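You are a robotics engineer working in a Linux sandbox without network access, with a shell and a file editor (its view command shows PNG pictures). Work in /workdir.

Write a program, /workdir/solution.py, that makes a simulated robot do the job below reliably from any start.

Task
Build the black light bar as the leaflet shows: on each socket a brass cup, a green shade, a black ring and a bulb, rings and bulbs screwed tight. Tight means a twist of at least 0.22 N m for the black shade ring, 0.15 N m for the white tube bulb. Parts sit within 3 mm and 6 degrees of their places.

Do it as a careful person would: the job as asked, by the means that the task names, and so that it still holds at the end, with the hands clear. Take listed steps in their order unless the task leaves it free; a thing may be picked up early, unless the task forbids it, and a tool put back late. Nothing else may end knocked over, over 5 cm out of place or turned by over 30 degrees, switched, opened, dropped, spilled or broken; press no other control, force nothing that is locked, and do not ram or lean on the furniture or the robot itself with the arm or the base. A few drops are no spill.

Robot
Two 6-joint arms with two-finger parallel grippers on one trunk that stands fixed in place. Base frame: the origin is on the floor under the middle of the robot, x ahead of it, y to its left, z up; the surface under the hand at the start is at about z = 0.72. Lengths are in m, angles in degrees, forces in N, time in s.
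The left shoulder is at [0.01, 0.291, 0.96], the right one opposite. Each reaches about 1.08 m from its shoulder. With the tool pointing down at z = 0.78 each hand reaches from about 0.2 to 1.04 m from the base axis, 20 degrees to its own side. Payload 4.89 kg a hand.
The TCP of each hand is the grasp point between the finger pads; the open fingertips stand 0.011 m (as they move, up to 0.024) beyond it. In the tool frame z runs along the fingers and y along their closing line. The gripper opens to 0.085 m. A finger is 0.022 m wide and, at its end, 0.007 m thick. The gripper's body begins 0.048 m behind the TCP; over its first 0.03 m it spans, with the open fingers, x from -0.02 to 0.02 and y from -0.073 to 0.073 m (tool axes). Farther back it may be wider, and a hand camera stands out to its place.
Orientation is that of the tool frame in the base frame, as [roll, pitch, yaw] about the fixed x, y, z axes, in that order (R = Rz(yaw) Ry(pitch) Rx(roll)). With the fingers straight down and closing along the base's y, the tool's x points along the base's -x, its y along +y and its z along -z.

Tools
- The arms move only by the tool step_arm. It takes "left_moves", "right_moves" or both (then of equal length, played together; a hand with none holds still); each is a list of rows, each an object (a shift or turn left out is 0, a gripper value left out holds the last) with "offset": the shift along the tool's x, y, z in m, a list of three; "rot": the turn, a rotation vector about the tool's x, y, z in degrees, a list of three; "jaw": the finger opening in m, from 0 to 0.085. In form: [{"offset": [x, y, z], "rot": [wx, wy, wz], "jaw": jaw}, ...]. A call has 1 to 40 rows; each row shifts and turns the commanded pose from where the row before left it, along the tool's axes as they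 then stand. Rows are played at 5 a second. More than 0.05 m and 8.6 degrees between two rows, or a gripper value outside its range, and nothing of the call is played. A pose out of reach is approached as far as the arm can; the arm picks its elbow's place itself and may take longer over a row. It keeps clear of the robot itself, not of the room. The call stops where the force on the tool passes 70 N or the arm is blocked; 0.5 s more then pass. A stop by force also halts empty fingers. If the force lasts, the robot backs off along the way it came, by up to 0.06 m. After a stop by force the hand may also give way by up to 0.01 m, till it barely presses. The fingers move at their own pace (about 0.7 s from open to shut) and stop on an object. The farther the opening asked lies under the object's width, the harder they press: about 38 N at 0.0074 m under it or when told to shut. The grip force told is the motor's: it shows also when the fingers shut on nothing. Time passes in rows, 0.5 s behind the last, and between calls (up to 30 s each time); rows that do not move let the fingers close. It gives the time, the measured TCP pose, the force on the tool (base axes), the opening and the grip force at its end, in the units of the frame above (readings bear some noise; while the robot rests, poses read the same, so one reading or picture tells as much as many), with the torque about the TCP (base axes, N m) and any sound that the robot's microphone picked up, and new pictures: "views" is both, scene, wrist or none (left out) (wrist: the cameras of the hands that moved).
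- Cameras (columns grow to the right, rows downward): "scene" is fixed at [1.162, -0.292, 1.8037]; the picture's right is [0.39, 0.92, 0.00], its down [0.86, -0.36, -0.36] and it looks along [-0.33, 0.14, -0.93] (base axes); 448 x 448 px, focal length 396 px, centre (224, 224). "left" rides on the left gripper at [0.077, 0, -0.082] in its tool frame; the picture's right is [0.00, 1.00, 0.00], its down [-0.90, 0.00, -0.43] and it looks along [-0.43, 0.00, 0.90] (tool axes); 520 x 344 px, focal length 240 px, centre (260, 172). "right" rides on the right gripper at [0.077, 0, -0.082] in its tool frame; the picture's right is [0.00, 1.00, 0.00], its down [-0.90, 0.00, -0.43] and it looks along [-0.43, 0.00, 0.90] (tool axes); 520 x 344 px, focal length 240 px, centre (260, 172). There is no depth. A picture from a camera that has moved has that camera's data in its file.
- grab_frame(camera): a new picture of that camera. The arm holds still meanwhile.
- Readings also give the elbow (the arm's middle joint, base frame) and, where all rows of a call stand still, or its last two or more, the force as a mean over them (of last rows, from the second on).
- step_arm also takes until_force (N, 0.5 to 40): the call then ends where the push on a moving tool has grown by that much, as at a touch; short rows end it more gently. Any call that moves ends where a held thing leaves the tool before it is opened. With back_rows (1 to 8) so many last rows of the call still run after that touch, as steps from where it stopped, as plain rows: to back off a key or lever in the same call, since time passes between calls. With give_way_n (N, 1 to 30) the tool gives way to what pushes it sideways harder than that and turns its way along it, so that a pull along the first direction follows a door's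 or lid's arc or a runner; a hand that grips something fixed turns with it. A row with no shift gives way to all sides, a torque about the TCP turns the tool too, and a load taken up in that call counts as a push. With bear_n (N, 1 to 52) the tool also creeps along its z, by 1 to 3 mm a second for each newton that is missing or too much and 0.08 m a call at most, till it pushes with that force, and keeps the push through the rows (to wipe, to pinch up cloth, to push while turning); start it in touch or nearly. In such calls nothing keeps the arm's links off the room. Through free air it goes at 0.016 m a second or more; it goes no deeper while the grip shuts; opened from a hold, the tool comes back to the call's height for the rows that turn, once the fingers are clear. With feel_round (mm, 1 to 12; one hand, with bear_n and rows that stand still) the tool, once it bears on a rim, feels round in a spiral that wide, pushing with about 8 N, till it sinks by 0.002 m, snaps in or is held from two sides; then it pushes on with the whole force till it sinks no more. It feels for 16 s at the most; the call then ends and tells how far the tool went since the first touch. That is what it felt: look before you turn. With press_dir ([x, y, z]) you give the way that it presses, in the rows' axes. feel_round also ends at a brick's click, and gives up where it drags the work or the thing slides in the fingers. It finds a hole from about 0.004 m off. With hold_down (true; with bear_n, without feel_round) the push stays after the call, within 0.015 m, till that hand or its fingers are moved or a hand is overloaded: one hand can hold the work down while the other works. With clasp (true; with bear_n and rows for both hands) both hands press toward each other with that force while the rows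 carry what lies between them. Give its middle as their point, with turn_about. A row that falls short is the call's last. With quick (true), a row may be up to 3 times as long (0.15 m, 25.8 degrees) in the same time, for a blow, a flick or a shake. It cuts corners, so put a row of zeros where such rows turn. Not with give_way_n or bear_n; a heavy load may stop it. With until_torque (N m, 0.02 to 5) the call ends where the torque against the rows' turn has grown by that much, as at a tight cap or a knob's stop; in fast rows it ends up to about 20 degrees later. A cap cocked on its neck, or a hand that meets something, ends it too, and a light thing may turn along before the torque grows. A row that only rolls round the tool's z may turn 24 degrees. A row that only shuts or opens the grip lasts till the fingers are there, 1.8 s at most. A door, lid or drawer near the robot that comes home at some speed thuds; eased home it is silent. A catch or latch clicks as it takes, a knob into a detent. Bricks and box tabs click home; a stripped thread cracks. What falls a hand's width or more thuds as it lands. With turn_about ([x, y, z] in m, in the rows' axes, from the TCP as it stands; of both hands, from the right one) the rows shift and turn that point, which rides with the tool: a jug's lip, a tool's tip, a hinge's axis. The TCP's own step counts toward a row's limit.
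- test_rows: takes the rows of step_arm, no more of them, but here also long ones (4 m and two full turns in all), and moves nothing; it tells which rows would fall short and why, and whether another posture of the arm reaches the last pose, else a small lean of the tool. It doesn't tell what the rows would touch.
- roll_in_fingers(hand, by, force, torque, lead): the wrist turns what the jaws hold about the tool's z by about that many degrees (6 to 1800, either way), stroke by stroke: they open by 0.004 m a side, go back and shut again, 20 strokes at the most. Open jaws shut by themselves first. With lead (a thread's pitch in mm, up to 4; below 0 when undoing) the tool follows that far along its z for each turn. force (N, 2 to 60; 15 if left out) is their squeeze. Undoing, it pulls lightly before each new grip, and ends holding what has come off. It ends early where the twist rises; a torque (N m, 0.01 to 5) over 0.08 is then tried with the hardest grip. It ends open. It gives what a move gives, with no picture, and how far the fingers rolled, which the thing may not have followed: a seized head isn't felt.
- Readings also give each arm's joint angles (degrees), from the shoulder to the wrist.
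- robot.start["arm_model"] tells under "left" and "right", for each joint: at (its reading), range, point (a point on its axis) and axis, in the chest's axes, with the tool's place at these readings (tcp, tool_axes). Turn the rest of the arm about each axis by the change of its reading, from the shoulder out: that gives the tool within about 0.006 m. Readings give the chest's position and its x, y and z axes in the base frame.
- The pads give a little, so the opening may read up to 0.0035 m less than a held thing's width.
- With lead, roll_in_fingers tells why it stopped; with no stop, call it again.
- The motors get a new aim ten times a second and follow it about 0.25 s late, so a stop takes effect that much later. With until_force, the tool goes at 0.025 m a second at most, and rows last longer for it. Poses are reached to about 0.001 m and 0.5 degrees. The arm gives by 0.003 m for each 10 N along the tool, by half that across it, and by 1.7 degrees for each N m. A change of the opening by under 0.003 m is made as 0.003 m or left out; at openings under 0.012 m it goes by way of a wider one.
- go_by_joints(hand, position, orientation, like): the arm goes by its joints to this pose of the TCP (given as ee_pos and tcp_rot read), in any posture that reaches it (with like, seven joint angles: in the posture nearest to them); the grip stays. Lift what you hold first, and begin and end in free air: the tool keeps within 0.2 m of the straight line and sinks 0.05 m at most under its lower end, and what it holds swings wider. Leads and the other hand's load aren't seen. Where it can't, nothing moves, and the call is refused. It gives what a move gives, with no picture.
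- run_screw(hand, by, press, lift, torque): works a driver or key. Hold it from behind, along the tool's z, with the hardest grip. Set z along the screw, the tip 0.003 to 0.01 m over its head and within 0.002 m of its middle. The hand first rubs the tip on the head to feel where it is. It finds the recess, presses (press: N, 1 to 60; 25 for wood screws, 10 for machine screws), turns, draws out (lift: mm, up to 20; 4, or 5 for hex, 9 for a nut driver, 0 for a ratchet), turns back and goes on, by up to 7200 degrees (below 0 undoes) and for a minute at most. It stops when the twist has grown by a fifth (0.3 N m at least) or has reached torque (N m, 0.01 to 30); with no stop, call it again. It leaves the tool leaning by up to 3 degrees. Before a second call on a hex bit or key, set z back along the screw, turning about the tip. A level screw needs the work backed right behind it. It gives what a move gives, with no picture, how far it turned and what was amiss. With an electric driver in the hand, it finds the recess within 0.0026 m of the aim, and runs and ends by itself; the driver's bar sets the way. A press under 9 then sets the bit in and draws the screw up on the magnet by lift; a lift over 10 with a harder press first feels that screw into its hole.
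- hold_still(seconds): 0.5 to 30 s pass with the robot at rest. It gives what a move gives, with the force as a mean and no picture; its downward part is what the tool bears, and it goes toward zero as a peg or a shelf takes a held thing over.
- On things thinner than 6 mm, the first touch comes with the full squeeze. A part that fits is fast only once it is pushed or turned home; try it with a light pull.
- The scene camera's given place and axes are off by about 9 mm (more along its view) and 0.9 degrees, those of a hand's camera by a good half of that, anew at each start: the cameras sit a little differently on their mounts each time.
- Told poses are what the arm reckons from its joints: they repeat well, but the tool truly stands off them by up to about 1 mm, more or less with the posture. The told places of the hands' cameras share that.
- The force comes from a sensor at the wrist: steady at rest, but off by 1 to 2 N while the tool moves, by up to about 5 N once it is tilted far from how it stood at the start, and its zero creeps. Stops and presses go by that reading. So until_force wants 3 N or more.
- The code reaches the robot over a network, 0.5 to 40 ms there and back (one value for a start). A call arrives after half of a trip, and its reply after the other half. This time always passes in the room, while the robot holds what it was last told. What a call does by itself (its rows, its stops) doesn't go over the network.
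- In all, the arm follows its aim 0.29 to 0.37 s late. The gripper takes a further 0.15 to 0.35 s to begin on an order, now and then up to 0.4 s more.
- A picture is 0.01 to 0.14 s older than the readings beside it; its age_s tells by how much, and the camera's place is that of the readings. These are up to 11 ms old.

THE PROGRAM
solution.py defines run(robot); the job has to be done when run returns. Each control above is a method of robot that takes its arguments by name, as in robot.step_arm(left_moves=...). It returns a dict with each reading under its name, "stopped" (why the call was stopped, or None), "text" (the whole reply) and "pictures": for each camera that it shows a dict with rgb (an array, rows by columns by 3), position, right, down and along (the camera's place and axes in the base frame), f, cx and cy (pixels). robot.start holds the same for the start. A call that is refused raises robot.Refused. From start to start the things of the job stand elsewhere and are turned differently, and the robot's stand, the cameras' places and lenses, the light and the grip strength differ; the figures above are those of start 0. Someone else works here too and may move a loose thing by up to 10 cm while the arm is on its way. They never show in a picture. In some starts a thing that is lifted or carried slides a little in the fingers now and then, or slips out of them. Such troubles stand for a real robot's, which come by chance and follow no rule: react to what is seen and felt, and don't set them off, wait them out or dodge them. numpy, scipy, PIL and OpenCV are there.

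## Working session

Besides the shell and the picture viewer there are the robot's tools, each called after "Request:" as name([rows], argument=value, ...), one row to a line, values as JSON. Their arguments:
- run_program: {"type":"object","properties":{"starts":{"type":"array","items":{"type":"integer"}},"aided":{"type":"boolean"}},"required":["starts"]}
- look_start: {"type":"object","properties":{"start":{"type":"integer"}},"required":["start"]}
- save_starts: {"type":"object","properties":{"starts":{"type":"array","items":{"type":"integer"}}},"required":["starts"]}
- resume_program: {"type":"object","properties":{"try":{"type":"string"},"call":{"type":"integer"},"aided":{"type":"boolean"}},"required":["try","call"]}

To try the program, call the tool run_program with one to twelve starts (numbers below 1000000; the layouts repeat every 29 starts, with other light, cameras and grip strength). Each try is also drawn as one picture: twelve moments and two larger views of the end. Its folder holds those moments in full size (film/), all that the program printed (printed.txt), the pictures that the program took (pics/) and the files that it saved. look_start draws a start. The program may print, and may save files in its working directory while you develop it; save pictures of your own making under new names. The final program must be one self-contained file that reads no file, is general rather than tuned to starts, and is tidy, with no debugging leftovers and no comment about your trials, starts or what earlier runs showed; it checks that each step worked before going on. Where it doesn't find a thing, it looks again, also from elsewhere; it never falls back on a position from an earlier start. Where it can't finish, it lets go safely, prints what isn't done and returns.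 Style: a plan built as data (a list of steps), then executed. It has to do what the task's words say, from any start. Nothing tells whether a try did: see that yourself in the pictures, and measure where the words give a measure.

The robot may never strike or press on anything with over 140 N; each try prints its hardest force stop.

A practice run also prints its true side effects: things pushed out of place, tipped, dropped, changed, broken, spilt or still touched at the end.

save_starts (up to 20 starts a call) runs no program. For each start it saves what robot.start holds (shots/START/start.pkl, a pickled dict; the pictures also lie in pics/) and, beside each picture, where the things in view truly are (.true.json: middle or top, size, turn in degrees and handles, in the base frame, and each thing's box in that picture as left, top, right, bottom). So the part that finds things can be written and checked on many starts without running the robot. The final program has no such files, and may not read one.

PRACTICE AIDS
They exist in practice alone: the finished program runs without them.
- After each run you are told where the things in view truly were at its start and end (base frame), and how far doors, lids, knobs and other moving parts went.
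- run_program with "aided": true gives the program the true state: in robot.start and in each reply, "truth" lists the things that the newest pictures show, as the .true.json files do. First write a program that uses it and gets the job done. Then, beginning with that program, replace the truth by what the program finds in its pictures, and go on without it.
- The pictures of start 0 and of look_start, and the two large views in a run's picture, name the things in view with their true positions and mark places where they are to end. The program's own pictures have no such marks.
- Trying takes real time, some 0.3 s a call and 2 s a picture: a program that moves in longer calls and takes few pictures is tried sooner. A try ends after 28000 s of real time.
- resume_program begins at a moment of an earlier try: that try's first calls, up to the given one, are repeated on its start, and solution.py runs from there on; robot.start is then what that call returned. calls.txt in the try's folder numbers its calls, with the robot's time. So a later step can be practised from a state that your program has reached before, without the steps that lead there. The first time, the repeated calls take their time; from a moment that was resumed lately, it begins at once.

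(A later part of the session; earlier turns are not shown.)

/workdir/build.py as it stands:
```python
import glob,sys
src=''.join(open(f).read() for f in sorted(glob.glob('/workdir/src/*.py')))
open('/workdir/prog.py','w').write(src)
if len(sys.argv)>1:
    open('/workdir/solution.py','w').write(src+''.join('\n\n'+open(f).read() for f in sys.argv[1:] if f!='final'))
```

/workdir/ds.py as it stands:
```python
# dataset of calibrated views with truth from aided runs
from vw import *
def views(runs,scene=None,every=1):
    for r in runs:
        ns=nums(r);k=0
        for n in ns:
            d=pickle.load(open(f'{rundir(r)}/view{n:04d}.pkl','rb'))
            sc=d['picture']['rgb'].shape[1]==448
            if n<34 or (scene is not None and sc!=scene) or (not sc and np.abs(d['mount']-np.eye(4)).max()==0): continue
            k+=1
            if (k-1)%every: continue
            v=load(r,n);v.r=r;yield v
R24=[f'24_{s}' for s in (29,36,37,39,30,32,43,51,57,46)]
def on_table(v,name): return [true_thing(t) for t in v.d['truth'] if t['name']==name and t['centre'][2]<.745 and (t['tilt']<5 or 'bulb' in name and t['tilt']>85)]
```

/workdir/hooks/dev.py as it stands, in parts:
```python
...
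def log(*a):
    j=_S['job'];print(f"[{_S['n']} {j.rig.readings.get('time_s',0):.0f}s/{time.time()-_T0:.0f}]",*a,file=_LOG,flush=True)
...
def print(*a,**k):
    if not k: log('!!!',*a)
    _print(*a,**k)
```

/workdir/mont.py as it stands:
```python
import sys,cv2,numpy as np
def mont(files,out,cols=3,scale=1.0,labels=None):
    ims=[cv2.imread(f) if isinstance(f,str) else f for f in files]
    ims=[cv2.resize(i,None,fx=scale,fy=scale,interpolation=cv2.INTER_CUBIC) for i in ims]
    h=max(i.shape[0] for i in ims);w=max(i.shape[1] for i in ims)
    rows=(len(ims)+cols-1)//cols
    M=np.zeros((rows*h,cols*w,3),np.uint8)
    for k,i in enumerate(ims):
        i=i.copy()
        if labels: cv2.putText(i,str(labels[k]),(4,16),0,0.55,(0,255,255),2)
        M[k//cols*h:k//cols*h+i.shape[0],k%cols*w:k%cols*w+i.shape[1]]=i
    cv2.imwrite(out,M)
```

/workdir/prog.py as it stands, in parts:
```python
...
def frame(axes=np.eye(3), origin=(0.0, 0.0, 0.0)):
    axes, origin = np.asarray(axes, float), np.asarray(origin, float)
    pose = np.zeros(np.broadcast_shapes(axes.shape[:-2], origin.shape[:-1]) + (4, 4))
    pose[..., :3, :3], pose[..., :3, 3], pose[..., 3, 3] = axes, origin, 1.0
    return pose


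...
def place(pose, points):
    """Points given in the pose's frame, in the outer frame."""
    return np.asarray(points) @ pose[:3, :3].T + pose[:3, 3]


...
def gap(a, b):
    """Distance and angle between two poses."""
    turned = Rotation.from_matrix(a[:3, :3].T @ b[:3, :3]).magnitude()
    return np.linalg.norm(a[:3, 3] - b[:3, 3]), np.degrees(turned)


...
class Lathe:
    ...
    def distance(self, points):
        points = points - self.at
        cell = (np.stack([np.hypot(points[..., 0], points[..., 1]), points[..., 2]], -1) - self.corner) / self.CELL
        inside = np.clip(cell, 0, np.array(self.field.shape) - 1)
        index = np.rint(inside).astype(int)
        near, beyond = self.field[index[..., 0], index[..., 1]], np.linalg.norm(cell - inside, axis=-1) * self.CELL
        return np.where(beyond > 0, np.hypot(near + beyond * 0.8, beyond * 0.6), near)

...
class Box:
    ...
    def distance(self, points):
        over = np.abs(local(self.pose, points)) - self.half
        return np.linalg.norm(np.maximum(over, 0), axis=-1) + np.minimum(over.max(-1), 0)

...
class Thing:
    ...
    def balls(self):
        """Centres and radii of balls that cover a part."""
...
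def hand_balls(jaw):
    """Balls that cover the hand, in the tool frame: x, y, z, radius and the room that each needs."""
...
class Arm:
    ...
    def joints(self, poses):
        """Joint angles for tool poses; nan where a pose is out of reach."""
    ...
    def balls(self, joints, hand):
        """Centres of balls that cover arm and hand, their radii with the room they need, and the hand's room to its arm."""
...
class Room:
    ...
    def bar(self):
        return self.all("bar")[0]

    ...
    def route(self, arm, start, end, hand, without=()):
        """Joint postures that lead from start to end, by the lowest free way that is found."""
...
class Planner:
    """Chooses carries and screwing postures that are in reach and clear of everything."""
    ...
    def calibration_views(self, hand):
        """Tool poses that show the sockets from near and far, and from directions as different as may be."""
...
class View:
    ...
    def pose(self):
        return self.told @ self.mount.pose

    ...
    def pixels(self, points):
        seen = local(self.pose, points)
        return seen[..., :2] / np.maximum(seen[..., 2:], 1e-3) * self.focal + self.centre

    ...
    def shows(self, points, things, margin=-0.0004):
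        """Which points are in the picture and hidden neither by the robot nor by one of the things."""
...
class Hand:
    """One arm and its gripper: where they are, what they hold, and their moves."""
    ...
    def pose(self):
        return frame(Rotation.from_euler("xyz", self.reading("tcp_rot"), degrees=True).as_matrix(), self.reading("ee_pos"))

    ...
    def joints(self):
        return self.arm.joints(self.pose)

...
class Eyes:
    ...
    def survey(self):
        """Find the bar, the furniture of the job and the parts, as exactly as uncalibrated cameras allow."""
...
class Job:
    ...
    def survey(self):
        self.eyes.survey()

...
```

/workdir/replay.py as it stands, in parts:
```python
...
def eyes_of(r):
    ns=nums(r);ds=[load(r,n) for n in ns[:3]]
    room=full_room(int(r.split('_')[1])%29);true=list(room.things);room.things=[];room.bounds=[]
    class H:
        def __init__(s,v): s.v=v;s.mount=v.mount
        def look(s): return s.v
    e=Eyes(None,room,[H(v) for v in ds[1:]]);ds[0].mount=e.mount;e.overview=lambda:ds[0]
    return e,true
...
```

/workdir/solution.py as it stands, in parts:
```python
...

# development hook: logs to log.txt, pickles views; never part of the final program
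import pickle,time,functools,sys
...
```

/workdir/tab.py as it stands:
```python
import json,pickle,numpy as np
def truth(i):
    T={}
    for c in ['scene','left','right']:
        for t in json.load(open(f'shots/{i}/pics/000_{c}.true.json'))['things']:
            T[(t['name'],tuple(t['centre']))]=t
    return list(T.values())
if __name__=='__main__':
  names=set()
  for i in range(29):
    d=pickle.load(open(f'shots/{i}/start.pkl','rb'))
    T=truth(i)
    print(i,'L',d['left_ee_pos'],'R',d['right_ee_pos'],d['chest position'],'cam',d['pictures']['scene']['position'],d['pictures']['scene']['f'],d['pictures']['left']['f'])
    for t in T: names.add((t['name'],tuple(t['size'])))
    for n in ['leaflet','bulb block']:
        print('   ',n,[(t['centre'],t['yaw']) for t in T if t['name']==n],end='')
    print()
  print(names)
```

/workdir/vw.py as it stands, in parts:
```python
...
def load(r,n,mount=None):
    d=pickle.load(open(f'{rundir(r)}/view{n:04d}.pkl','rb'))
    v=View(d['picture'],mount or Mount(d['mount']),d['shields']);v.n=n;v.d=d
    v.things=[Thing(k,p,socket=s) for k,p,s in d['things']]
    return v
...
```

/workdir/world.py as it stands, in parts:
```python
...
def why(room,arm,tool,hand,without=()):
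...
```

```bash
cd /workdir && cat runs/024_start35/log.txt | cut -c1-260 | head -40; cat world.py; cat vw.py
```

```text
[0 0s/0] move the arms out of the view
[4 11s/3] find the bar and the parts
[7 13s/87] calibrate the cameras
[18 76s/178]     step_arm {} stopped in row 25 (left hand): the arm was blocked (forearm on something outside) [0.5085, 0.328, 0.9811] [164.1, -36.2, -73.3] F [-0.8, -2.3, -0.1] jaw 0.0853 {'the left forearm leant on something, up to 68 N': '', 'hardest press 
[18 76s/178] !!! Trouble with 'calibrate the cameras': the left arm stopped: stopped in row 25 (left hand): the arm was blocked (forearm on something outside); the commanded pose is now the measured one.
[30 131s/267]     step_arm {} stopped in row 25 (left hand): the arm was blocked (forearm on something outside) [0.5095, 0.3173, 0.9806] [164.4, -36.5, -72.8] F [-0.7, -1.4, -0.3] jaw 0.0853 {'the left forearm leant on something, up to 54 N': '', 'hardest pres
[30 131s/267] !!! Trouble with 'calibrate the cameras': the left arm stopped: stopped in row 25 (left hand): the arm was blocked (forearm on something outside); the commanded pose is now the measured one.
[42 186s/352]     step_arm {} stopped in row 25 (left hand): the arm was blocked (forearm on something outside) [0.51, 0.3173, 0.9788] [164.4, -36.4, -73.2] F [-0.1, -1.0, -0.1] jaw 0.0853 {'the left forearm leant on something, up to 56 N': '', 'hardest press 
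[42 186s/352] !!! Trouble with 'calibrate the cameras': the left arm stopped: stopped in row 25 (left hand): the arm was blocked (forearm on something outside); the commanded pose is now the measured one.
[54 240s/411]     step_arm {} stopped in row 25 (left hand): the arm was blocked [0.5094, 0.3174, 0.9812] [163.8, -36.2, -72.1] F [-0.3, -1.6, 0.9] jaw 0.0853 {'the left forearm leant on something, up to 68 N': '', 'hardest press of base, trunk or arm so far':
[54 240s/411] !!! Trouble with 'calibrate the cameras': the left arm stopped: stopped in row 25 (left hand): the arm was blocked; the commanded pose is now the measured one.
[66 291s/459]     step_arm {} stopped in row 25 (left hand): the arm was blocked (forearm on something outside) [0.5087, 0.3182, 0.9809] [163.9, -36.0, -71.6] F [-0.8, -1.2, 0.0] jaw 0.0853 {'the left forearm leant on something, up to 66 N': '', 'hardest press
[66 291s/459] !!! Trouble with 'calibrate the cameras': the left arm stopped: stopped in row 25 (left hand): the arm was blocked (forearm on something outside); the commanded pose is now the measured one.
[67 297s/460] !!! Not done: calibrate the cameras; make sure of every part; put on the first cup; put on the second cup; put on the third cup; move the parts that the shades would shut in; put on the first shade; put on the second shade; put on the third shade
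# offline helpers: rooms from the truth
import pickle,numpy as np
from prog import *
from tab import truth
np.set_printoptions(precision=4,suppress=True,linewidth=200)
NAMES={'brass socket cup':'cup','green enamel shade':'shade','black shade ring':'ring','white tube bulb':'bulb','bulb block':'block','leaflet':'leaflet'}
FLIP=(6,11,12,19,27)
def true_thing(t,flip=False):
    k=NAMES.get(t['name']);c=np.array(t['centre'],float)
    if k is None: return None
    if k=='bulb' and t['tilt']>45:
        return Thing(k,shift((c[0],c[1],0))@turn(Z,t['yaw']-90)@lying(k))
    if k=='block': return Thing(k,shift((c[0],c[1],TABLE))@turn(Z,t['yaw']+90))
    if k=='leaflet': return Thing(k,shift((c[0],c[1],TABLE))@turn(Z,t['yaw']))
    return Thing(k,shift(c-KINDS[k].middle*Z))
def true_room(i):
    d=pickle.load(open(f'/workdir/shots/{i}/start.pkl','rb'))
    arms=[Arm(s,np.array(d['arm_model'][s]['point'][0] if isinstance(d['arm_model'][s],dict) and 'point' in d['arm_model'][s] else d['arm_model'][s]['joints'][0]['point'])+d['chest position']) for s in ('left','right')]
    room=Room(arms);T=truth(i)
    room.things=[x for x in (true_thing(t) for t in T) if x]
    return room,T,d
if __name__=='__main__':
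    d=pickle.load(open('shots/0/start.pkl','rb'));print(d.keys());print(d['arm_model']['left'])
    for i in range(29):
        T=truth(i);print(i,[(t['name'],t['centre'],t['yaw']) for t in T if t['name'] not in NAMES or t['name'] in('bulb block','leaflet')],len([t for t in T if NAMES.get(t['name']) in PARTS]))
BAR={}
def true_bar(i,T):
    for t in T:
        if t['name']=='black light bar': return np.array(t['centre'][:2]),t['yaw']
    b=[t for t in T if t['name']=='bulb block'][0]['centre']
    return np.array({1:(.85,-.21),17:(.85,-.11),23:(.8,-.11)}.get(i,(b[0]+.07,b[1]-.3))),90
def full_room(i):
    d=pickle.load(open(f'/workdir/shots/{i}/start.pkl','rb'))
    arms=[Arm(s,np.array(d['arm_model'][s]['point'][0])+d['chest position']) for s in ('left','right')]
    room=Room(arms);T=truth(i)
    room.things=[x for x in (true_thing(t) for t in T) if x]
    c,yaw=true_bar(i,T)
    bar=Thing('bar',shift((*c,TABLE))@turn(Z,yaw));room.things.append(bar)
    room.bounds=[Box((.5,2,2),bar.pose@shift((-.53-.5,0,0))),Box((.5,2,.1),bar.pose@shift((.55+.5,0,0))),Box((.5,2,.3),bar.pose@shift((.74+.5,0,0)))]
    g=np.stack(np.meshgrid(np.arange(-.43,.48,.02),np.arange(-.12,.46,.02),[0]),-1).reshape(-1,3)
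    room.spots=place(bar.pose,g)*(1,1,0)
    return room
def why(room,arm,tool,hand,without=()):
    q=arm.joints(tool)
    if not arm.in_range(q): return f'range {np.round(q)}'
    c,r,own=arm.balls(q,hand);res=[(own,'own',-1),]
    def add(d,name): k=int(np.argmin(d));res.append((d[k],name,k-19))
    add(c[:,2]-TABLE-r,'table')
    for n,b in enumerate(room.bounds): add(b.distance(c)-r,f'bound{n}')
    for t in room.things:
        if t not in without: add(t.distance(c)-r,t.kind)
    res.sort(key=lambda x:x[0])
    return f'{np.round(q)} '+' '.join(f'{n}:{k}:{d*1000:.1f}' for d,n,k in res[:3])
def draw(view,things,scale=2,known=None):
    im=cv2.resize(np.clip(view.rgb,0,255).astype(np.uint8)[...,::-1],None,fx=scale,fy=scale,interpolation=cv2.INTER_CUBIC).copy()
    for t in things:
        m=view.match(t,things if known is None else known,2)
        good=(m.weights>.3)&(abs(m.misses())<1)
        for p,g in zip((view.pixels(place(t.pose,m.points))+.5)*scale,good):
            x,y=int(p[0]),int(p[1]);im[max(y-scale//3,0):y+1+scale//3,max(x-scale//3,0):x+1+scale//3]=(0,255,0) if g else (0,0,255)
    return im
def arm_shields(room,d):
    cs,rs=[],[]
    for a in room.arms:
        p=frame(Rotation.from_euler('xyz',d[a.side+'_tcp_rot'],degrees=True).as_matrix(),d[a.side+'_ee_pos'])
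        c,r,_=a.balls(a.joints(p),hand_balls(.085));cs.append(c);rs.append(r)
    return np.concatenate(cs),np.concatenate(rs)
# load pickled views of a run
import pickle,glob,sys,re
from world import *
from mont import mont
def rundir(r):
    a=str(r).split("_");return glob.glob(f"/workdir/runs/{int(a[0]):03d}_start"+(a[1] if a[1:] else "*"))[0]
def load(r,n,mount=None):
    d=pickle.load(open(f'{rundir(r)}/view{n:04d}.pkl','rb'))
    v=View(d['picture'],mount or Mount(d['mount']),d['shields']);v.n=n;v.d=d
    v.things=[Thing(k,p,socket=s) for k,p,s in d['things']]
    return v
def nums(r): return sorted(int(re.findall(r'(\d+)\.pkl',f)[0]) for f in glob.glob(f'{rundir(r)}/view*.pkl'))
def raw(v,scale=1): return cv2.resize(np.asarray(v.d['picture']['rgb'],np.uint8)[...,::-1],None,fx=scale,fy=scale,interpolation=cv2.INTER_CUBIC)
def crop(im,v,p,half,scale):
    c=((v.pixels(p)+.5)*scale).astype(int);h=half*scale
    return cv2.copyMakeBorder(im,h,h,h,h,cv2.BORDER_CONSTANT)[max(c[1],0):max(c[1],0)+2*h,max(c[0],0):max(c[0],0)+2*h]
if __name__=='__main__':
    r=sys.argv[1];ns=[int(a) for a in sys.argv[2:] if a.isdigit()];sc=2 if len(ns)<=2 else 1
    vs=[load(r,n) for n in ns]
    mont([raw(v,sc) if 'raw' in sys.argv else draw(v,v.things,sc) for v in vs],'v/a.png',1 if sc==2 else 3 if len(ns)>4 else 2,labels=ns)
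```

```bash
cd /workdir && grep -v "refit\|mount\|stock" runs/024_start39/log.txt | cut -c1-220 | grep -n -A28 "screw the first ring" | head -70; ls runs/024_start35 runs/024_start35/film; head -30 runs/024_start35/calls.txt | cut -c1-200
```

```text
85:[182 576s/559] screw the first ring tight
86-[187 597s/567]     bar 0.78 [ 0.9    -0.11    0.7572] -90.08
87-[190 668s/618]     roll_in_fingers {'hand': 'left', 'by': 1188.0000000000005, 'force': 18, 'torque': 0.42, 'lead': 3.0}  [0.9053, 0.0391, 0.8013] [178.7, -1.9, 11.9] F [0.5, 0.0, 0.0] jaw 0.0683 {'fingers rolled': 990.0,
88-[191 695s/641]     roll_in_fingers {'hand': 'left', 'by': 300, 'force': 18, 'torque': 0.42, 'lead': 3.0} the twist at the wrist rose to the torque asked for [0.9034, 0.0408, 0.8013] [179.5, 2.2, 138.7] F [0.9, 0.1, -0.2]
89-[192 707s/652]     roll_in_fingers {'hand': 'left', 'by': 300, 'force': 18, 'torque': 0.42, 'lead': 3.0} the twist at the wrist rose to the torque asked for [0.9033, 0.0409, 0.8011] [179.6, 2.2, 136.5] F [0.7, -0.4, -0.3
90-[194 711s/655]     seating ring 0 [0.651  0.0626] [-3.8 -0.   0.2] tilt 0/0
91:[194 711s/655] !!! Trouble with 'screw the first ring tight': the ring still stands 9 mm too high.
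92-[198 723s/660]     bar 0.66 [ 0.9026 -0.11    0.7572] -90.52
93-[201 734s/664]     bar 0.87 [ 0.9028 -0.1099  0.7572] -90.66
94-[204 742s/668]     roll_in_fingers {'hand': 'left', 'by': 1188.0000000000005, 'force': 18, 'torque': 0.42, 'lead': 3.0} the jaws are shut, and hold nothing [0.9018, 0.0402, 0.814] [177.7, 1.4, 101.7] F [0.9, -0.8, 0.0] j
95:[204 742s/668] !!! Trouble with 'screw the first ring tight': screwing the ring stopped: the jaws are shut, and hold nothing.
96-[209 757s/676]     bar 0.67 [ 0.9021 -0.1102  0.7572] -90.75
97-[212 769s/680]     bar 0.85 [ 0.9029 -0.1099  0.7571] -90.66
98-[215 776s/684]     roll_in_fingers {'hand': 'left', 'by': 1188.0000000000005, 'force': 18, 'torque': 0.42, 'lead': 3.0} the jaws are shut, and hold nothing [0.9017, 0.0393, 0.8165] [178.1, 1.7, 101.3] F [0.7, 0.1, -0.4] 
99:[215 776s/684] !!! Trouble with 'screw the first ring tight': screwing the ring stopped: the jaws are shut, and hold nothing.
100-[220 791s/690]     bar 0.68 [ 0.9022 -0.1102  0.7571] -90.76
101-[223 803s/695]     bar 0.82 [ 0.903  -0.1101  0.7571] -90.75
102-[226 810s/699]     roll_in_fingers {'hand': 'left', 'by': 1188.0000000000005, 'force': 18, 'torque': 0.42, 'lead': 3.0} the jaws are shut, and hold nothing [0.9032, 0.0395, 0.8145] [177.7, 1.4, 101.0] F [0.8, 0.4, -0.4] 
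103:[226 810s/699] !!! Trouble with 'screw the first ring tight': screwing the ring stopped: the jaws are shut, and hold nothing.
104-[231 825s/706]     bar 0.67 [ 0.9024 -0.1102  0.7571] -90.81
105-[234 837s/710]     bar 0.81 [ 0.903  -0.1102  0.7571] -90.77
106-[237 844s/713]     roll_in_fingers {'hand': 'left', 'by': 1188.0000000000005, 'force': 18, 'torque': 0.42, 'lead': 3.0} the jaws are shut, and hold nothing [0.9025, 0.0401, 0.8151] [178.2, 1.7, 101.3] F [0.7, 0.1, -0.1] 
107:[237 844s/713] !!! Trouble with 'screw the first ring tight': screwing the ring stopped: the jaws are shut, and hold nothing.
108:[241 858s/719] !!! Not done: screw the first ring tight; put on the second ring; screw the second ring tight; put on the third ring; screw the third ring tight; put on the first bulb; screw the first bulb tight; put on t
runs/024_start35:
calls.txt
film
film.png
log.txt
pics
printed.txt
solution.py
view0005.pkl
view0006.pkl
view0007.pkl
view0009.pkl
view0011.pkl
view0013.pkl
view0015.pkl
view0017.pkl
view0021.pkl
view0023.pkl
view0025.pkl
view0027.pkl
view0029.pkl
view0033.pkl
view0035.pkl
view0037.pkl
view0039.pkl
view0041.pkl
view0045.pkl
view0047.pkl
view0049.pkl
view0051.pkl
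view0053.pkl
view0057.pkl
view0059.pkl
view0061.pkl
view0063.pkl
view0065.pkl

runs/024_start35/film:
00_0s.png
01_11s.png
02_44s.png
03_68s.png
04_86s.png
05_114s.png
06_131s.png
07_161s.png
08_186s.png
09_231s.png
10_267s.png
11_297s.png
1 3.1 s step_arm
2 5.0 s step_arm
3 6.9 s step_arm
4 11.2 s step_arm
5 11.2 s grab_frame
6 12.3 s step_arm
7 13.4 s step_arm
8 35.6 s step_arm
9 36.7 s step_arm
10 43.7 s step_arm
11 44.8 s step_arm
12 51.7 s step_arm
13 52.8 s step_arm
14 60.7 s step_arm
15 61.8 s step_arm
16 67.8 s step_arm
17 68.9 s step_arm
18 76.3 s step_arm
19 85.6 s step_arm
20 89.5 s step_arm
21 90.5 s step_arm
22 97.2 s step_arm
23 98.3 s step_arm
24 104.5 s step_arm
25 105.7 s step_arm
26 113.6 s step_arm
27 114.7 s step_arm
28 121.2 s step_arm
29 122.3 s step_arm
30 130.8 s step_arm
```

View /workdir/runs/024_start35/film/06_131s.png

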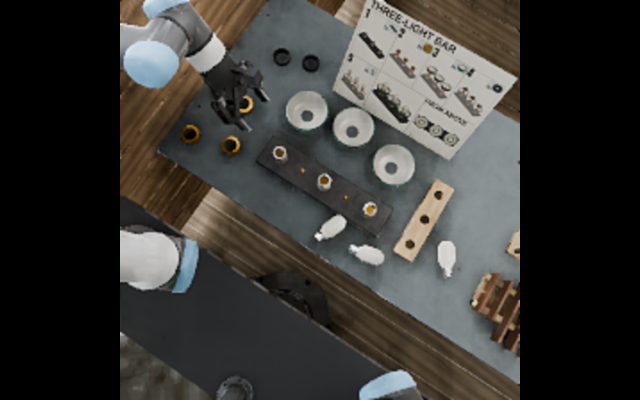

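```bash
cd /workdir && python3 build.py >/dev/null; cat replay.py; cat > t35.py <<'E'
from vw import *
from replay import *
E
cat runs/024_start35/printed.txt | cut -c1-300 | tail -20
```

```text
# replay Eyes.survey on the first three views of runs
from ds import *
import time
def eyes_of(r):
    ns=nums(r);ds=[load(r,n) for n in ns[:3]]
    room=full_room(int(r.split('_')[1])%29);true=list(room.things);room.things=[];room.bounds=[]
    class H:
        def __init__(s,v): s.v=v;s.mount=v.mount
        def look(s): return s.v
    e=Eyes(None,room,[H(v) for v in ds[1:]]);ds[0].mount=e.mount;e.overview=lambda:ds[0]
    return e,true
if __name__=='__main__':
  for r in sys.argv[1:]:
    e,true=eyes_of(r);t0=time.time()
    try: e.survey();msg=''
    except Trouble as t: msg=str(t)
    err=lambda t:min(np.linalg.norm(t.middle-x.middle) for x in true if x.kind==t.kind)*1000
    print(r,f'{time.time()-t0:.0f}s',msg,' '.join(f'{t.kind}:{e.views[0].agreement(t,e.room.things):.2f}/{err(t):.0f}' for t in e.room.things))
    print('    ',[round(float(x[0]),2) for x in e.table.sides+e.table.ends],[(round(float(b.pose[1,3]-np.sign(b.pose[1,3])*.5),2),float(b.half[2])) for b in e.room.bounds])
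Trouble with 'calibrate the cameras': the left arm stopped: stopped in row 25 (left hand): the arm was blocked (forearm on something outside); the commanded pose is now the measured one.
Trouble with 'calibrate the cameras': the left arm stopped: stopped in row 25 (left hand): the arm was blocked (forearm on something outside); the commanded pose is now the measured one.
Trouble with 'calibrate the cameras': the left arm stopped: stopped in row 25 (left hand): the arm was blocked (forearm on something outside); the commanded pose is now the measured one.
Trouble with 'calibrate the cameras': the left arm stopped: stopped in row 25 (left hand): the arm was blocked; the commanded pose is now the measured one.
Trouble with 'calibrate the cameras': the left arm stopped: stopped in row 25 (left hand): the arm was blocked (forearm on something outside); the commanded pose is now the measured one.
Not done: calibrate the cameras; make sure of every part; put on the first cup; put on the second cup; put on the third cup; move the parts that the shades would shut in; put on the first shade; put on the second shade; put on the third shade; put on the first ring; screw the first ring tight; put o
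```

```bash
cd /workdir && export OMP_NUM_THREADS=1; cat > t35.py <<'E'
from replay import *
e,true=eyes_of('24_35')
e.survey()
print(e.room.bar.pose)
print(e.table.sides,e.table.ends)
for b in e.room.bounds: print(b.pose[:3,3],b.half)
room=e.room;arm=room.arms[0]
for p,r in (([0.5085, 0.328, 0.9811],[164.1, -36.2, -73.3]),([0.5095, 0.3173, 0.9806],[164.4, -36.5, -72.8])):
    tool=frame(Rotation.from_euler('xyz',r,degrees=True).as_matrix(),p)
    q=arm.joints(tool);c,rr,own=arm.balls(q,hand_balls(.085))
    print(q, why(room,arm,tool,hand_balls(.085)))
    k=np.argmax(c[:,1]+rr);print(k,c[k],rr[k],(c[:,1]+rr).max())
v=e.views[0]
im=raw(v,2)
for t in np.arange(-.7,.7,.01):
    for s,col in ((e.table.ends[0][0],(0,0,255)),(e.table.ends[1][0],(255,0,0))):
        p=(v.pixels(place(e.room.bar.pose,np.array([s,t,0])))+.5)*2
        cv2.circle(im,tuple(p.astype(int)),1,col,-1)
cv2.imwrite('v/a.png',im)
E
python3 t35.py; grep "leant" runs/024_start35/log.txt | head -1 | cut -c250-600
```

```text
[[ 0.0012  1.      0.0001  0.4946]
 [-1.      0.0012 -0.      0.1103]
 [-0.     -0.0001  1.      0.72  ]
 [ 0.      0.      0.      1.    ]]
[(np.float64(-0.175), True), (np.float64(0.515), True)] [(np.float64(-0.485), True), (np.float64(0.8), False)]
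[0.4935 1.1283 0.72  ] [0.5 2.  2. ]
[ 0.4958 -0.9147  0.72  ] [0.5 2.  0.1]
[ 0.496  -1.0847  0.7199] [0.5 2.  0.3]
[-23.4239   2.0207 114.6307  93.0814  57.8575  71.1698] [-23.   2. 115.  93.  58.  71.] bound0:-5:-2.0 own:-1:86.9 bar:15:174.9
14 [0.39   0.5772 1.2089] 0.053 0.6301612167684434
[-22.3868   1.7001 115.4188  94.6878  56.8896  72.894 ] [-22.   2. 115.  95.  57.  73.] bound0:-5:5.4 own:-1:87.3 bar:15:172.5
14 [0.3892 0.5697 1.2061] 0.053 0.622705325950517
dest press of base, trunk or arm so far': '62 N', 'stops so far': 1}
```

```bash
cd /workdir && export OMP_NUM_THREADS=1; cat >> t35.py <<'E'
v=load('24_35',17)
hs=v.d['hands']
class Rg: readings={}
hand=Hand(Rg,room,arm)
Rg.readings={'left_ee_pos':hs[0][1][:3,3],'left_tcp_rot':Rotation.from_matrix(hs[0][1][:3,:3]).as_euler('xyz',degrees=True),'left_opening':.085}
hand.view=v;hand.camera=np.linalg.inv(hs[0][1])@v.told
views=Planner(room).calibration_views(hand)
for t in views: print(t[:3,3],why(room,arm,t,hand_balls(.085)))
print('now',hand.pose[:3,3])
i=int(np.argmin([gap(t,hand.pose)[0] for t in views]))
way=room.route(arm,hand.joints,arm.joints(views[i+1]),hand_balls(.085))
print(np.array(way))
for a,b in zip(way,way[1:]):
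    if a is b: continue
    for q in np.linspace(a,b,13): print(arm.tool(q)[:3,3],why(room,arm,arm.tool(q),hand_balls(.085)))
E
python3 t35.py | tail -40
```

```text
[[ 0.0012  1.      0.0001  0.4946]
 [-1.      0.0012 -0.      0.1103]
 [-0.     -0.0001  1.      0.72  ]
 [ 0.      0.      0.      1.    ]]
[(np.float64(-0.175), True), (np.float64(0.515), True)] [(np.float64(-0.485), True), (np.float64(0.8), False)]
[0.4935 1.1283 0.72  ] [0.5 2.  2. ]
[ 0.4958 -0.9147  0.72  ] [0.5 2.  0.1]
[ 0.496  -1.0847  0.7199] [0.5 2.  0.3]
[-23.4239   2.0207 114.6307  93.0814  57.8575  71.1698] [-23.   2. 115.  93.  58.  71.] bound0:-5:-2.0 own:-1:86.9 bar:15:174.9
14 [0.39   0.5772 1.2089] 0.053 0.6301612167684434
[-22.3868   1.7001 115.4188  94.6878  56.8896  72.894 ] [-22.   2. 115.  95.  57.  73.] bound0:-5:5.4 own:-1:87.3 bar:15:172.5
14 [0.3892 0.5697 1.2061] 0.053 0.622705325950517
[ 0.4836 -0.0795  0.888 ] [  47.   36.   81.  106.  116. -109.] own:-1:56.1 bar:2:83.1 block:2:121.9
[0.424  0.1716 0.9924] [ 21. -12. 131. 138.  97. -71.] own:-1:68.0 bound0:-15:131.6 bar:15:194.9
[0.5437 0.0708 0.8747] [ 27.  47.  63.  67. 101. -33.] own:-1:65.4 bar:2:81.0 shade:2:94.1
[0.5057 0.3001 0.888 ] [-14.  10. 118. 110.  69.   4.] bound0:-5:52.1 own:-1:82.2 bar:2:83.1
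[0.4448 0.0716 0.9415] [ 36.  14. 106. 113. 109.  19.] own:-1:61.6 bar:15:134.8 bulb:19:146.6
[0.4432 0.3301 0.9956] [-34. -28. 141. 115.  50.  92.] bound0:-5:53.4 own:-1:89.9 bar:15:199.5
[ 0.5431 -0.1199  0.9924] [ 36.  45.  47.  72.  84. 107.] own:-1:74.7 bar:15:194.9 shade:15:208.4
now [0.5117 0.0579 0.9445]
[[ 28.8147  30.7304  77.3992  81.199   98.1942  27.1002]
 [-34.1183 -27.5699 141.4198 115.4281  50.0259  92.4557]]
[0.5117 0.0579 0.9445] [29. 31. 77. 81. 98. 27.] own:-1:67.3 bar:15:128.9 shade:15:169.7
[0.5153 0.0944 0.9562] [24. 26. 83. 84. 94. 33.] own:-1:69.4 bar:15:142.8 shade:15:183.9
[0.5155 0.1287 0.9667] [18. 21. 88. 87. 90. 38.] own:-1:71.5 bar:17:151.3 shade:15:196.7
[0.5128 0.1605 0.9759] [13. 16. 93. 90. 86. 43.] own:-1:73.6 bar:19:161.4 bound0:-15:190.1
[0.5078 0.1897 0.9838] [ 8. 11. 99. 93. 82. 49.] own:-1:75.7 bound0:-15:175.0 bar:15:176.5
[0.501  0.216  0.9903] [  3.   6. 104.  95.  78.  54.] own:-1:77.7 bound0:-5:161.0 bar:2:183.1
[0.4929 0.2396 0.9954] [ -3.   2. 109.  98.  74.  60.] own:-1:79.6 bound0:-5:124.7 bar:15:190.4
[0.4841 0.2604 0.9991] [ -8.  -3. 115. 101.  70.  65.] own:-1:81.5 bound0:-5:95.5 bar:15:188.4
[0.4749 0.2785 1.0013] [-13.  -8. 120. 104.  66.  71.] bound0:-5:73.4 own:-1:83.4 bar:15:190.1
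[0.4659 0.2943 1.0021] [-18. -13. 125. 107.  62.  76.] bound0:-5:58.6 own:-1:85.1 bar:15:198.1
[0.4575 0.3079 1.0015] [-24. -18. 131. 110.  58.  82.] bound0:-5:50.6 own:-1:86.8 bar:15:199.7
[0.4498 0.3197 0.9993] [-29. -23. 136. 113.  54.  87.] bound0:-5:49.0 own:-1:88.4 bar:15:199.7
[0.4432 0.3301 0.9956] [-34. -28. 141. 115.  50.  92.] bound0:-5:53.4 own:-1:89.9 bar:15:199.5
```

```bash
cd /workdir && export OMP_NUM_THREADS=1; mkdir -p old && python3 - <<'E'
s=open('/workdir/runs/024_start35/solution.py').read()
open('/workdir/old/prog.py','w').write(s[:s.index('# development hook')])
E
cp world.py vw.py ds.py replay.py tab.py mont.py t35.py old/ && cd old && mkdir -p v && python3 t35.py | cut -c1-200 | tail -36; python3 replay.py 24_54; diff prog.py ../prog.py | grep -n "margin" 
```

```text
10:>                 free &= ~((beside < (radii + margin) ** 2) & (along > 0) & (along < away[:, None])).any(1)Traceback (most recent call last):
  File "/workdir/old/t35.py", line 2, in <module>
    e,true=eyes_of('24_35')
           ~~~~~~~^^^^^^^^^
  File "/workdir/old/replay.py", line 6, in eyes_of
    room=full_room(int(r.split('_')[1])%29);true=list(room.things);room.things=[];room.bounds=[]
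  File "/workdir/old/world.py", line 35, in full_room
    room=Room(arms);T=truth(i)
                      ~~~~~^^^
  File "/workdir/old/tab.py", line 5, in truth
    for t in json.load(open(f'shots/{i}/pics/000_{c}.true.json'))['things']:
                       ~~~~^^^^^^^^^^^^^^^^^^^^^^^^^^^^^^^^^^^^^
FileNotFoundError: [Errno 2] No such file or directory: 'shots/6/pics/000_scene.true.json'
Traceback (most recent call last):
  File "/workdir/old/replay.py", line 14, in <module>
    e,true=eyes_of(r);t0=time.time()
           ~~~~~~~^^^
  File "/workdir/old/replay.py", line 6, in eyes_of
    room=full_room(int(r.split('_')[1])%29);true=list(room.things);room.things=[];room.bounds=[]
  File "/workdir/old/world.py", line 35, in full_room
    room=Room(arms);T=truth(i)
                      ~~~~~^^^
  File "/workdir/old/tab.py", line 5, in truth
    for t in json.load(open(f'shots/{i}/pics/000_{c}.true.json'))['things']:
                       ~~~~^^^^^^^^^^^^^^^^^^^^^^^^^^^^^^^^^^^^^
FileNotFoundError: [Errno 2] No such file or directory: 'shots/25/pics/000_scene.true.json'
```

```bash
cd /workdir/old && export OMP_NUM_THREADS=1; ln -s ../shots shots; python3 t35.py | cut -c1-200 | tail -36; python3 replay.py 24_54
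```

```text
 [-1.     -0.0018 -0.      0.1098]
 [-0.     -0.0001  1.      0.72  ]
 [ 0.      0.      0.      1.    ]]
[(np.float64(-0.175), True), (np.float64(0.495), True)] [(np.float64(-0.635), True), (np.float64(0.8), False)]
[0.4968 1.2778 0.72  ] [0.5 2.  2. ]
[0.4965 1.0848 0.72  ] [0.5 2.  0.1]
[0.4968 1.2548 0.72  ] [0.5 2.  0.3]
[ 0.4928 -0.9152  0.7199] [0.5 2.  0.1]
[ 0.4925 -1.0852  0.7199] [0.5 2.  0.3]
[-23.4239   2.0207 114.6307  93.0814  57.8575  71.1698] [-23.   2. 115.  93.  58.  71.] own:-1:86.9 bound0:-5:147.9 bar:15:174.9
14 [0.39   0.5772 1.2089] 0.053 0.6301612167684434
[-22.3868   1.7001 115.4188  94.6878  56.8896  72.894 ] [-22.   2. 115.  95.  57.  73.] own:-1:87.3 bound0:-5:155.3 bar:15:172.5
14 [0.3892 0.5697 1.2061] 0.053 0.622705325950517
[ 0.4832 -0.08    0.888 ] [  47.   36.   81.  106.  116. -109.] own:-1:56.1 bar:2:83.1 block:2:121.9
[0.5662 0.0314 0.9859] [ 33.  48.  45.  52. 109. -43.] own:-1:37.3 bar:2:193.6 shade:2:195.9
[0.4618 0.0978 0.8907] [ 32.  13. 120. 141. 109. -23.] own:-1:57.2 bar:15:84.1 bulb:15:105.7
[0.5345 0.3088 0.8747] [-14.  25. 101.  88.  68.   3.] bar:2:81.0 own:-1:82.6 shade:15:114.8
[0.5108 0.0577 0.9449] [29. 31. 78. 81. 98. 27.] own:-1:67.2 bar:15:129.3 shade:15:170.3
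[0.5059 0.365  0.9861] [-32.  -2. 121.  95.  51.  78.] own:-1:89.4 bound0:-5:118.4 bound2:-5:179.6
[ 0.5427 -0.1203  0.9924] [ 36.  45.  47.  72.  84. 107.] own:-1:74.7 bar:15:194.9 shade:15:208.3
now [0.5117 0.0579 0.9445]
[[ 28.8147  30.7304  77.3992  81.199   98.1942  27.1002]
 [-32.3495  -2.2702 120.522   95.4334  51.3491  78.2101]]
[0.5117 0.0579 0.9445] [29. 31. 77. 81. 98. 27.] own:-1:67.3 bar:15:128.9 shade:15:169.7
[0.5182 0.0921 0.9473] [24. 28. 81. 82. 94. 31.] own:-1:69.3 bar:15:133.9 shade:15:174.4
[0.5224 0.1245 0.9503] [19. 25. 85. 84. 90. 36.] own:-1:71.4 bar:15:136.4 shade:15:179.4
[0.5246 0.1551 0.9534] [14. 22. 88. 85. 86. 40.] own:-1:73.4 bar:15:140.6 shade:15:177.9
[0.5252 0.184  0.9567] [ 8. 20. 92. 86. 83. 44.] own:-1:75.4 bar:15:146.9 shade:15:180.3
[0.5246 0.2111 0.9601] [ 3. 17. 95. 87. 79. 48.] own:-1:77.4 bar:2:155.6 shade:15:183.0
[0.5231 0.2366 0.9637] [-2. 14. 99. 88. 75. 53.] own:-1:79.3 bar:15:156.3 shade:15:183.1
[0.5209 0.2606 0.9673] [ -7.  11. 103.  90.  71.  57.] own:-1:81.2 bar:15:157.6 shade:15:186.1
[0.5183 0.2833 0.971 ] [-12.   9. 106.  91.  67.  61.] own:-1:83.0 bar:15:160.9 shade:15:189.5
[0.5154 0.3049 0.9748] [-17.   6. 110.  92.  63.  65.] own:-1:84.7 bar:15:165.8 bound0:-5:175.9
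[0.5123 0.3256 0.9786] [-22.   3. 113.  93.  59.  70.] own:-1:86.4 bound0:-5:151.7 bar:15:172.8
[0.5092 0.3455 0.9824] [-27.   0. 117.  94.  55.  74.] own:-1:87.9 bound0:-5:132.5 bar:15:182.1
[0.5059 0.365  0.9861] [-32.  -2. 121.  95.  51.  78.] own:-1:89.4 bound0:-5:118.4 bound2:-5:179.6
24_54 9s the block is nowhere to be seen bar:0.84/6 leaflet:0.91/6
     [-0.18, 0.49, -0.48, 0.28] []
```

```bash
cd /workdir/old && export OMP_NUM_THREADS=1; cat > tmap.py <<'E'
from replay import *
ims=[]
for r in sys.argv[1:]:
    e,true=eyes_of(r)
    try: e.survey()
    except Trouble as t: print(t)
    T=e.table
    for v in e.views:
        im=raw(v,1).copy()
        pts=T.points[::2,::2].reshape(-1,3)
        seen=v.shows(T.points.reshape(-1,3),e.room.things,0.008).reshape(T.seen.shape)
        colour=np.log(v.sample(cv2.GaussianBlur(v.rgb,(0,0),1.0),v.pixels(T.points))+8)
        sample=T.bare&(e.room.bar.distance(T.points)<.3)
        if (seen&sample).sum()>20:
            colour-=np.median(colour[seen&sample],axis=0);light=colour.mean(-1);tint=np.linalg.norm(colour-light[...,None],axis=-1)
            bare=seen&(tint<.11)&(abs(light)<.8)
            for p,s,b in zip(v.pixels(pts),seen[::2,::2].ravel(),bare[::2,::2].ravel()):
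                if s: im[int(p[1]),int(p[0])]=(0,255,0) if b else (0,0,255)
        ims.append(im)
mont(ims,'../v/a.png',3)
E
python3 tmap.py 24_35 24_54
```

```text
the block is nowhere to be seen
```

View /workdir/v/a.png

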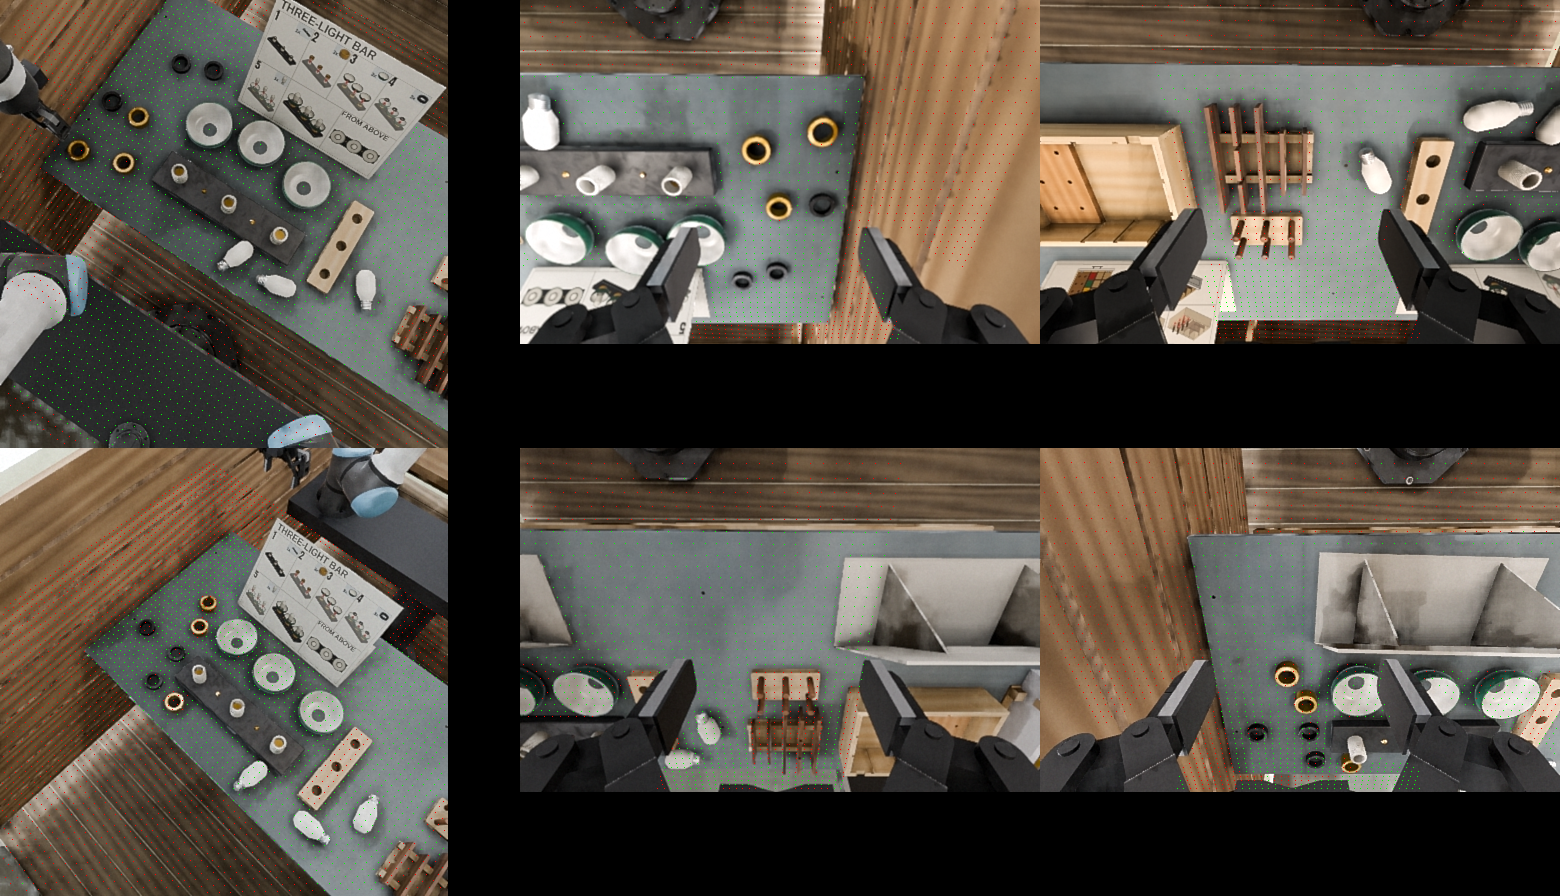

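```bash
cd /workdir && grep -v "refit\|mount\|stock" runs/024_start46/log.txt | cut -c1-200 | sed -n '/put on the first shade/,$p' | head -90
```

```text
[87 288s/418] put on the first shade
[87 288s/423]   move shade [ 0.6965 -0.0976  0.742 ] left cost 0.0 pitch 0 open 0.021 socket 0
[94 314s/431]     grip 0.0048
[95 316s/431]     step_arm {} stopped in row 8 (left hand): the held thing left the tool [0.7201, -0.0415, 0.8136] [180.0, -0.2, 155.5] F [-0.2, 0.0, 0.1] jaw 0.0 {}
[95 316s/431] !!! Trouble with 'put on the first shade': the shade slipped out of the left hand.
[100 331s/436]     bar 0.76 [ 0.8499 -0.1105  0.7566] -89.97
[100 331s/446]   move shade [ 0.7103 -0.101   0.7825] left cost 0.0 pitch 0 open 0.021 socket 0
[103 344s/453]     STRUCK shade [ 0.7103 -0.101   0.7825]
[103 344s/462]   move shade [ 0.6962 -0.0962  0.742 ] left cost 0.0 pitch 0 open 0.021 socket 0
[108 358s/467]     grip 0.0048
[111 366s/471]     hold shade 0.74 slide [-1.8335  0.624   2.514 ] 0.8deg err [ 0.8 -0.9 -2.1] tilt 0/1
[111 366s/471]     bar 0.73 [ 0.8501 -0.1097  0.7566] -89.97
[114 374s/475]     step_arm {'until_force': 6} stopped in row 13 (left hand): TOUCH [0.8619, 0.1003, 0.823] [-179.3, -0.1, 167.9] F [-0.2, -0.5, 0.6] jaw 0.0048 {}
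[114 374s/475]     insert [-0.0225  0.5944 -2.2682] [-0.2 -0.5  0.6]
[117 379s/477]     seating shade 0 [0.7709 0.0516] [ 0.   0.3 -0.4] tilt 0/0
[117 379s/477] put on the second shade
[117 379s/479]   move shade [0.6962 0.0581 0.742 ] right cost 0.0 pitch 0 open 0.021 socket 1
[124 405s/487]     grip 0.0048
[128 415s/492]     hold shade 0.75 slide [ 0.351  -1.3995  1.7453] 0.3deg err [ 1.2  0.2 -0.7] tilt 1/1
[128 415s/492]     bar 0.82 [ 0.8508 -0.1109  0.7567] -90.04
[131 423s/496]     step_arm {'until_force': 6} stopped in row 13 (right hand): TOUCH [0.8575, -0.1707, 0.8235] [179.6, -0.1, -173.5] F [0.1, 0.3, 1.4] jaw 0.0048 {}
[131 423s/496]     insert [ 0.3053 -0.3855 -1.4062] [0.1 0.3 1.4]
[134 429s/498]     seating shade 1 [0.7832 0.0503] [ 1.8  0.1 -0.3] tilt 0/0
[134 429s/498] put on the third shade
[134 429s/498]   move shade [ 0.6966 -0.2598  0.742 ] right cost 0.0 pitch 0 open 0.021 socket 2
[140 443s/503]     grip 0.0053
[143 452s/508]     hold shade 0.77 slide [-0.7933 -1.1778  1.3818] 0.3deg err [ 0.9 -0.6 -0.9] tilt 1/0
[143 452s/508]     bar 0.85 [ 0.8506 -0.111   0.7567] -89.94
[146 459s/512]     step_arm {'until_force': 6} stopped in row 13 (right hand): TOUCH [0.8507, -0.3208, 0.8237] [179.6, -0.2, -179.7] F [0.9, 1.0, 1.4] jaw 0.0053 {}
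[146 459s/512]     insert [ 0.2953  0.0642 -1.436 ] [0.9 1.  1.4]
[149 464s/514]     seating shade 2 [0.8231 0.051 ] [ 0.7 -0.9 -0.3] tilt 0/0
[149 464s/514] put on the first ring
[149 464s/528]   move ring [ 0.7013 -0.5082  0.728 ] right cost 2.0 pitch 21 open 0.070 socket 0
[155 484s/534]     grip 0.0536
[159 498s/543]     hold ring 0.68 slide [-0.1835 -0.2656 -0.5221] 0.3deg err [ 3.9  1.1 -3.8] tilt 0/3
[159 498s/544]     bar 0.84 [ 0.8507 -0.1109  0.7566] -90.00
[162 504s/547]     step_arm {'until_force': 6} stopped in row 7 (right hand): TOUCH [0.8474, 0.0373, 0.8143] [179.6, 21.2, -156.3] F [0.5, 0.8, 2.8] jaw 0.0531 {}
[163 505s/548]     step_arm {'until_force': 9} stopped in row 4 (right hand): TOUCH [0.8474, 0.0374, 0.8143] [179.8, 21.4, -156.1] F [0.7, 1.1, 3.2] jaw 0.0531 {}
[163 505s/548]     insert [-0.0486 -0.5672  6.4474] [0.7 1.1 3.2]
[166 510s/552]     seating ring 0 [0.592  0.0664] [ 5.7  3.1 -3.4] tilt 0/29
[169 517s/555]     seating ring 0 [0.6064 0.0571] [ 5.7  3.1 -3.4] tilt 0/29
[169 517s/558]   move ring [0.8507 0.0391 0.7847] right cost 2.5 pitch 7 open 0.062 socket 1
[172 526s/563]     bar 0.61 [ 0.8505 -0.1112  0.7566] -90.07
[175 534s/568]     grip 0.0548
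[178 542s/574]     hold ring 0.39 slide [-1.4478 -0.0584  0.2816] 0.4deg err [ 6.4  1.8 -9.2] tilt 0/28
[178 542s/574]     bar 0.77 [ 0.8504 -0.1108  0.7566] -90.04
[181 548s/578]     insert [ 0.9272 -0.0692 -6.2237] [1.5 1.9 4.6]
[184 554s/581]     seating ring 1 [0.5131 0.065 ] [ 5.4  1.2 -3.4] tilt 0/29
[187 560s/584]     seating ring 1 [0.4265 0.0638] [ 5.4  1.2 -3.4] tilt 0/29
[187 560s/584] screw the first ring tight
[190 568s/588]     bar 0.52 [ 0.8507 -0.1111  0.7565] -89.98
[193 638s/650]     roll_in_fingers {'hand': 'right', 'by': 1188.0000000000005, 'force': 18, 'torque': 0.42, 'lead': 3.0}  [0.8463, -0.111, 0.8182] [179.8, 0.4, 42.3] F [0.4, 0.6, 0.5] jaw 0.0172 {'fin
[194 665s/673]     roll_in_fingers {'hand': 'right', 'by': 300, 'force': 18, 'torque': 0.42, 'lead': 3.0}  [0.8454, -0.1114, 0.8182] [-179.6, -0.1, 102.3] F [0.6, 1.0, 1.2] jaw 0.0164 {'fingers rolled
[196 669s/676]     seating ring 1 [0.4255 0.0558] [-14.3  -4.  -56.5] tilt 0/27
[198 674s/679]     seating ring 1 [0.4014 0.0722] [-14.3  12.  -75.5] tilt 0/21
[198 674s/679]     NOTTIGHT ring 1 1410.0
[198 674s/679]   move ring [ 0.8507 -0.111   0.7815] right cost 2.9 pitch 0 open 0.062 socket 2
[201 680s/682]     bar 0.73 [ 0.8505 -0.111   0.7565] -90.02
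[203 686s/685]     step_arm {'until_force': 7} stopped in row 15 (right hand): TOUCH [0.8513, -0.1111, 0.8069] [-179.8, 0.2, -179.5] F [0.3, 0.8, 1.2] jaw 0.0628 {}
[203 686s/685] !!! Trouble with 'screw the first ring tight': the fingers met something on the way down to the ring.
[208 702s/693]     bar 0.69 [ 0.8499 -0.1109  0.7565] -89.93
[208 702s/694]   move ring [ 0.8499 -0.1109  0.7815] right cost 2.9 pitch 0 open 0.062 socket 2
[211 712s/697]     bar 0.76 [ 0.8504 -0.1109  0.7565] -90.01
[213 718s/700]     step_arm {'until_force': 7} stopped in row 16 (right hand): TOUCH [0.8511, -0.1115, 0.8087] [-179.6, 0.2, 179.9] F [0.8, 0.7, 3.1] jaw 0.0632 {}
[213 718s/700] !!! Trouble with 'screw the first ring tight': the fingers met something on the way down to the ring.
[218 734s/707]     bar 0.68 [ 0.85   -0.1109  0.7565] -89.93
[218 734s/707]   move ring [ 0.8499 -0.1109  0.7815] right cost 2.9 pitch 0 open 0.062 socket 2
[221 744s/711]     bar 0.74 [ 0.8505 -0.1111  0.7566] -90.05
[223 749s/713]     step_arm {'until_force': 7} stopped in row 14 (right hand): TOUCH [0.8516, -0.1117, 0.8094] [-179.2, 0.7, 179.9] F [1.1, 1.2, 3.0] jaw 0.0624 {}
[223 749s/713] !!! Trouble with 'screw the first ring tight': the fingers met something on the way down to the ring.
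[228 765s/721]     bar 0.69 [ 0.8499 -0.1108  0.7566] -89.93
[230 770s/725]   move ring [ 0.8499 -0.1108  0.7816] right cost 2.9 pitch 0 open 0.062 socket 2
[233 778s/728]     bar 0.75 [ 0.8505 -0.1107  0.7566] -90.02
[235 783s/730]     step_arm {'until_force': 7} stopped in row 15 (right hand): TOUCH [0.8509, -0.111, 0.8096] [-179.7, 0.1, 162.0] F [0.3, 0.4, 4.6] jaw 0.0628 {}
[235 783s/730] !!! Trouble with 'screw the first ring tight': the fingers met something on the way down to the ring.
[240 800s/738]     bar 0.67 [ 0.85   -0.1107  0.7566] -89.93
[240 800s/739]   move ring [ 0.85   -0.1107  0.7816] right cost 2.9 pitch 0 open 0.062 socket 2
[243 810s/742]     bar 0.78 [ 0.8507 -0.1109  0.7565] -90.00
[245 815s/745]     step_arm {'until_force': 7} stopped in row 15 (right hand): TOUCH [0.8516, -0.1111, 0.8106] [-179.4, 0.3, -179.9] F [0.9, 0.2, 4.1] jaw 0.0628 {}
[245 815s/745] !!! Trouble with 'screw the first ring tight': the fingers met something on the way down to the ring.
[249 831s/751] !!! Not done: screw the first ring tight; put on the second ring; screw the second ring tight; put on the third ring; screw the third ring tight; put on the first bulb; screw the first 
```

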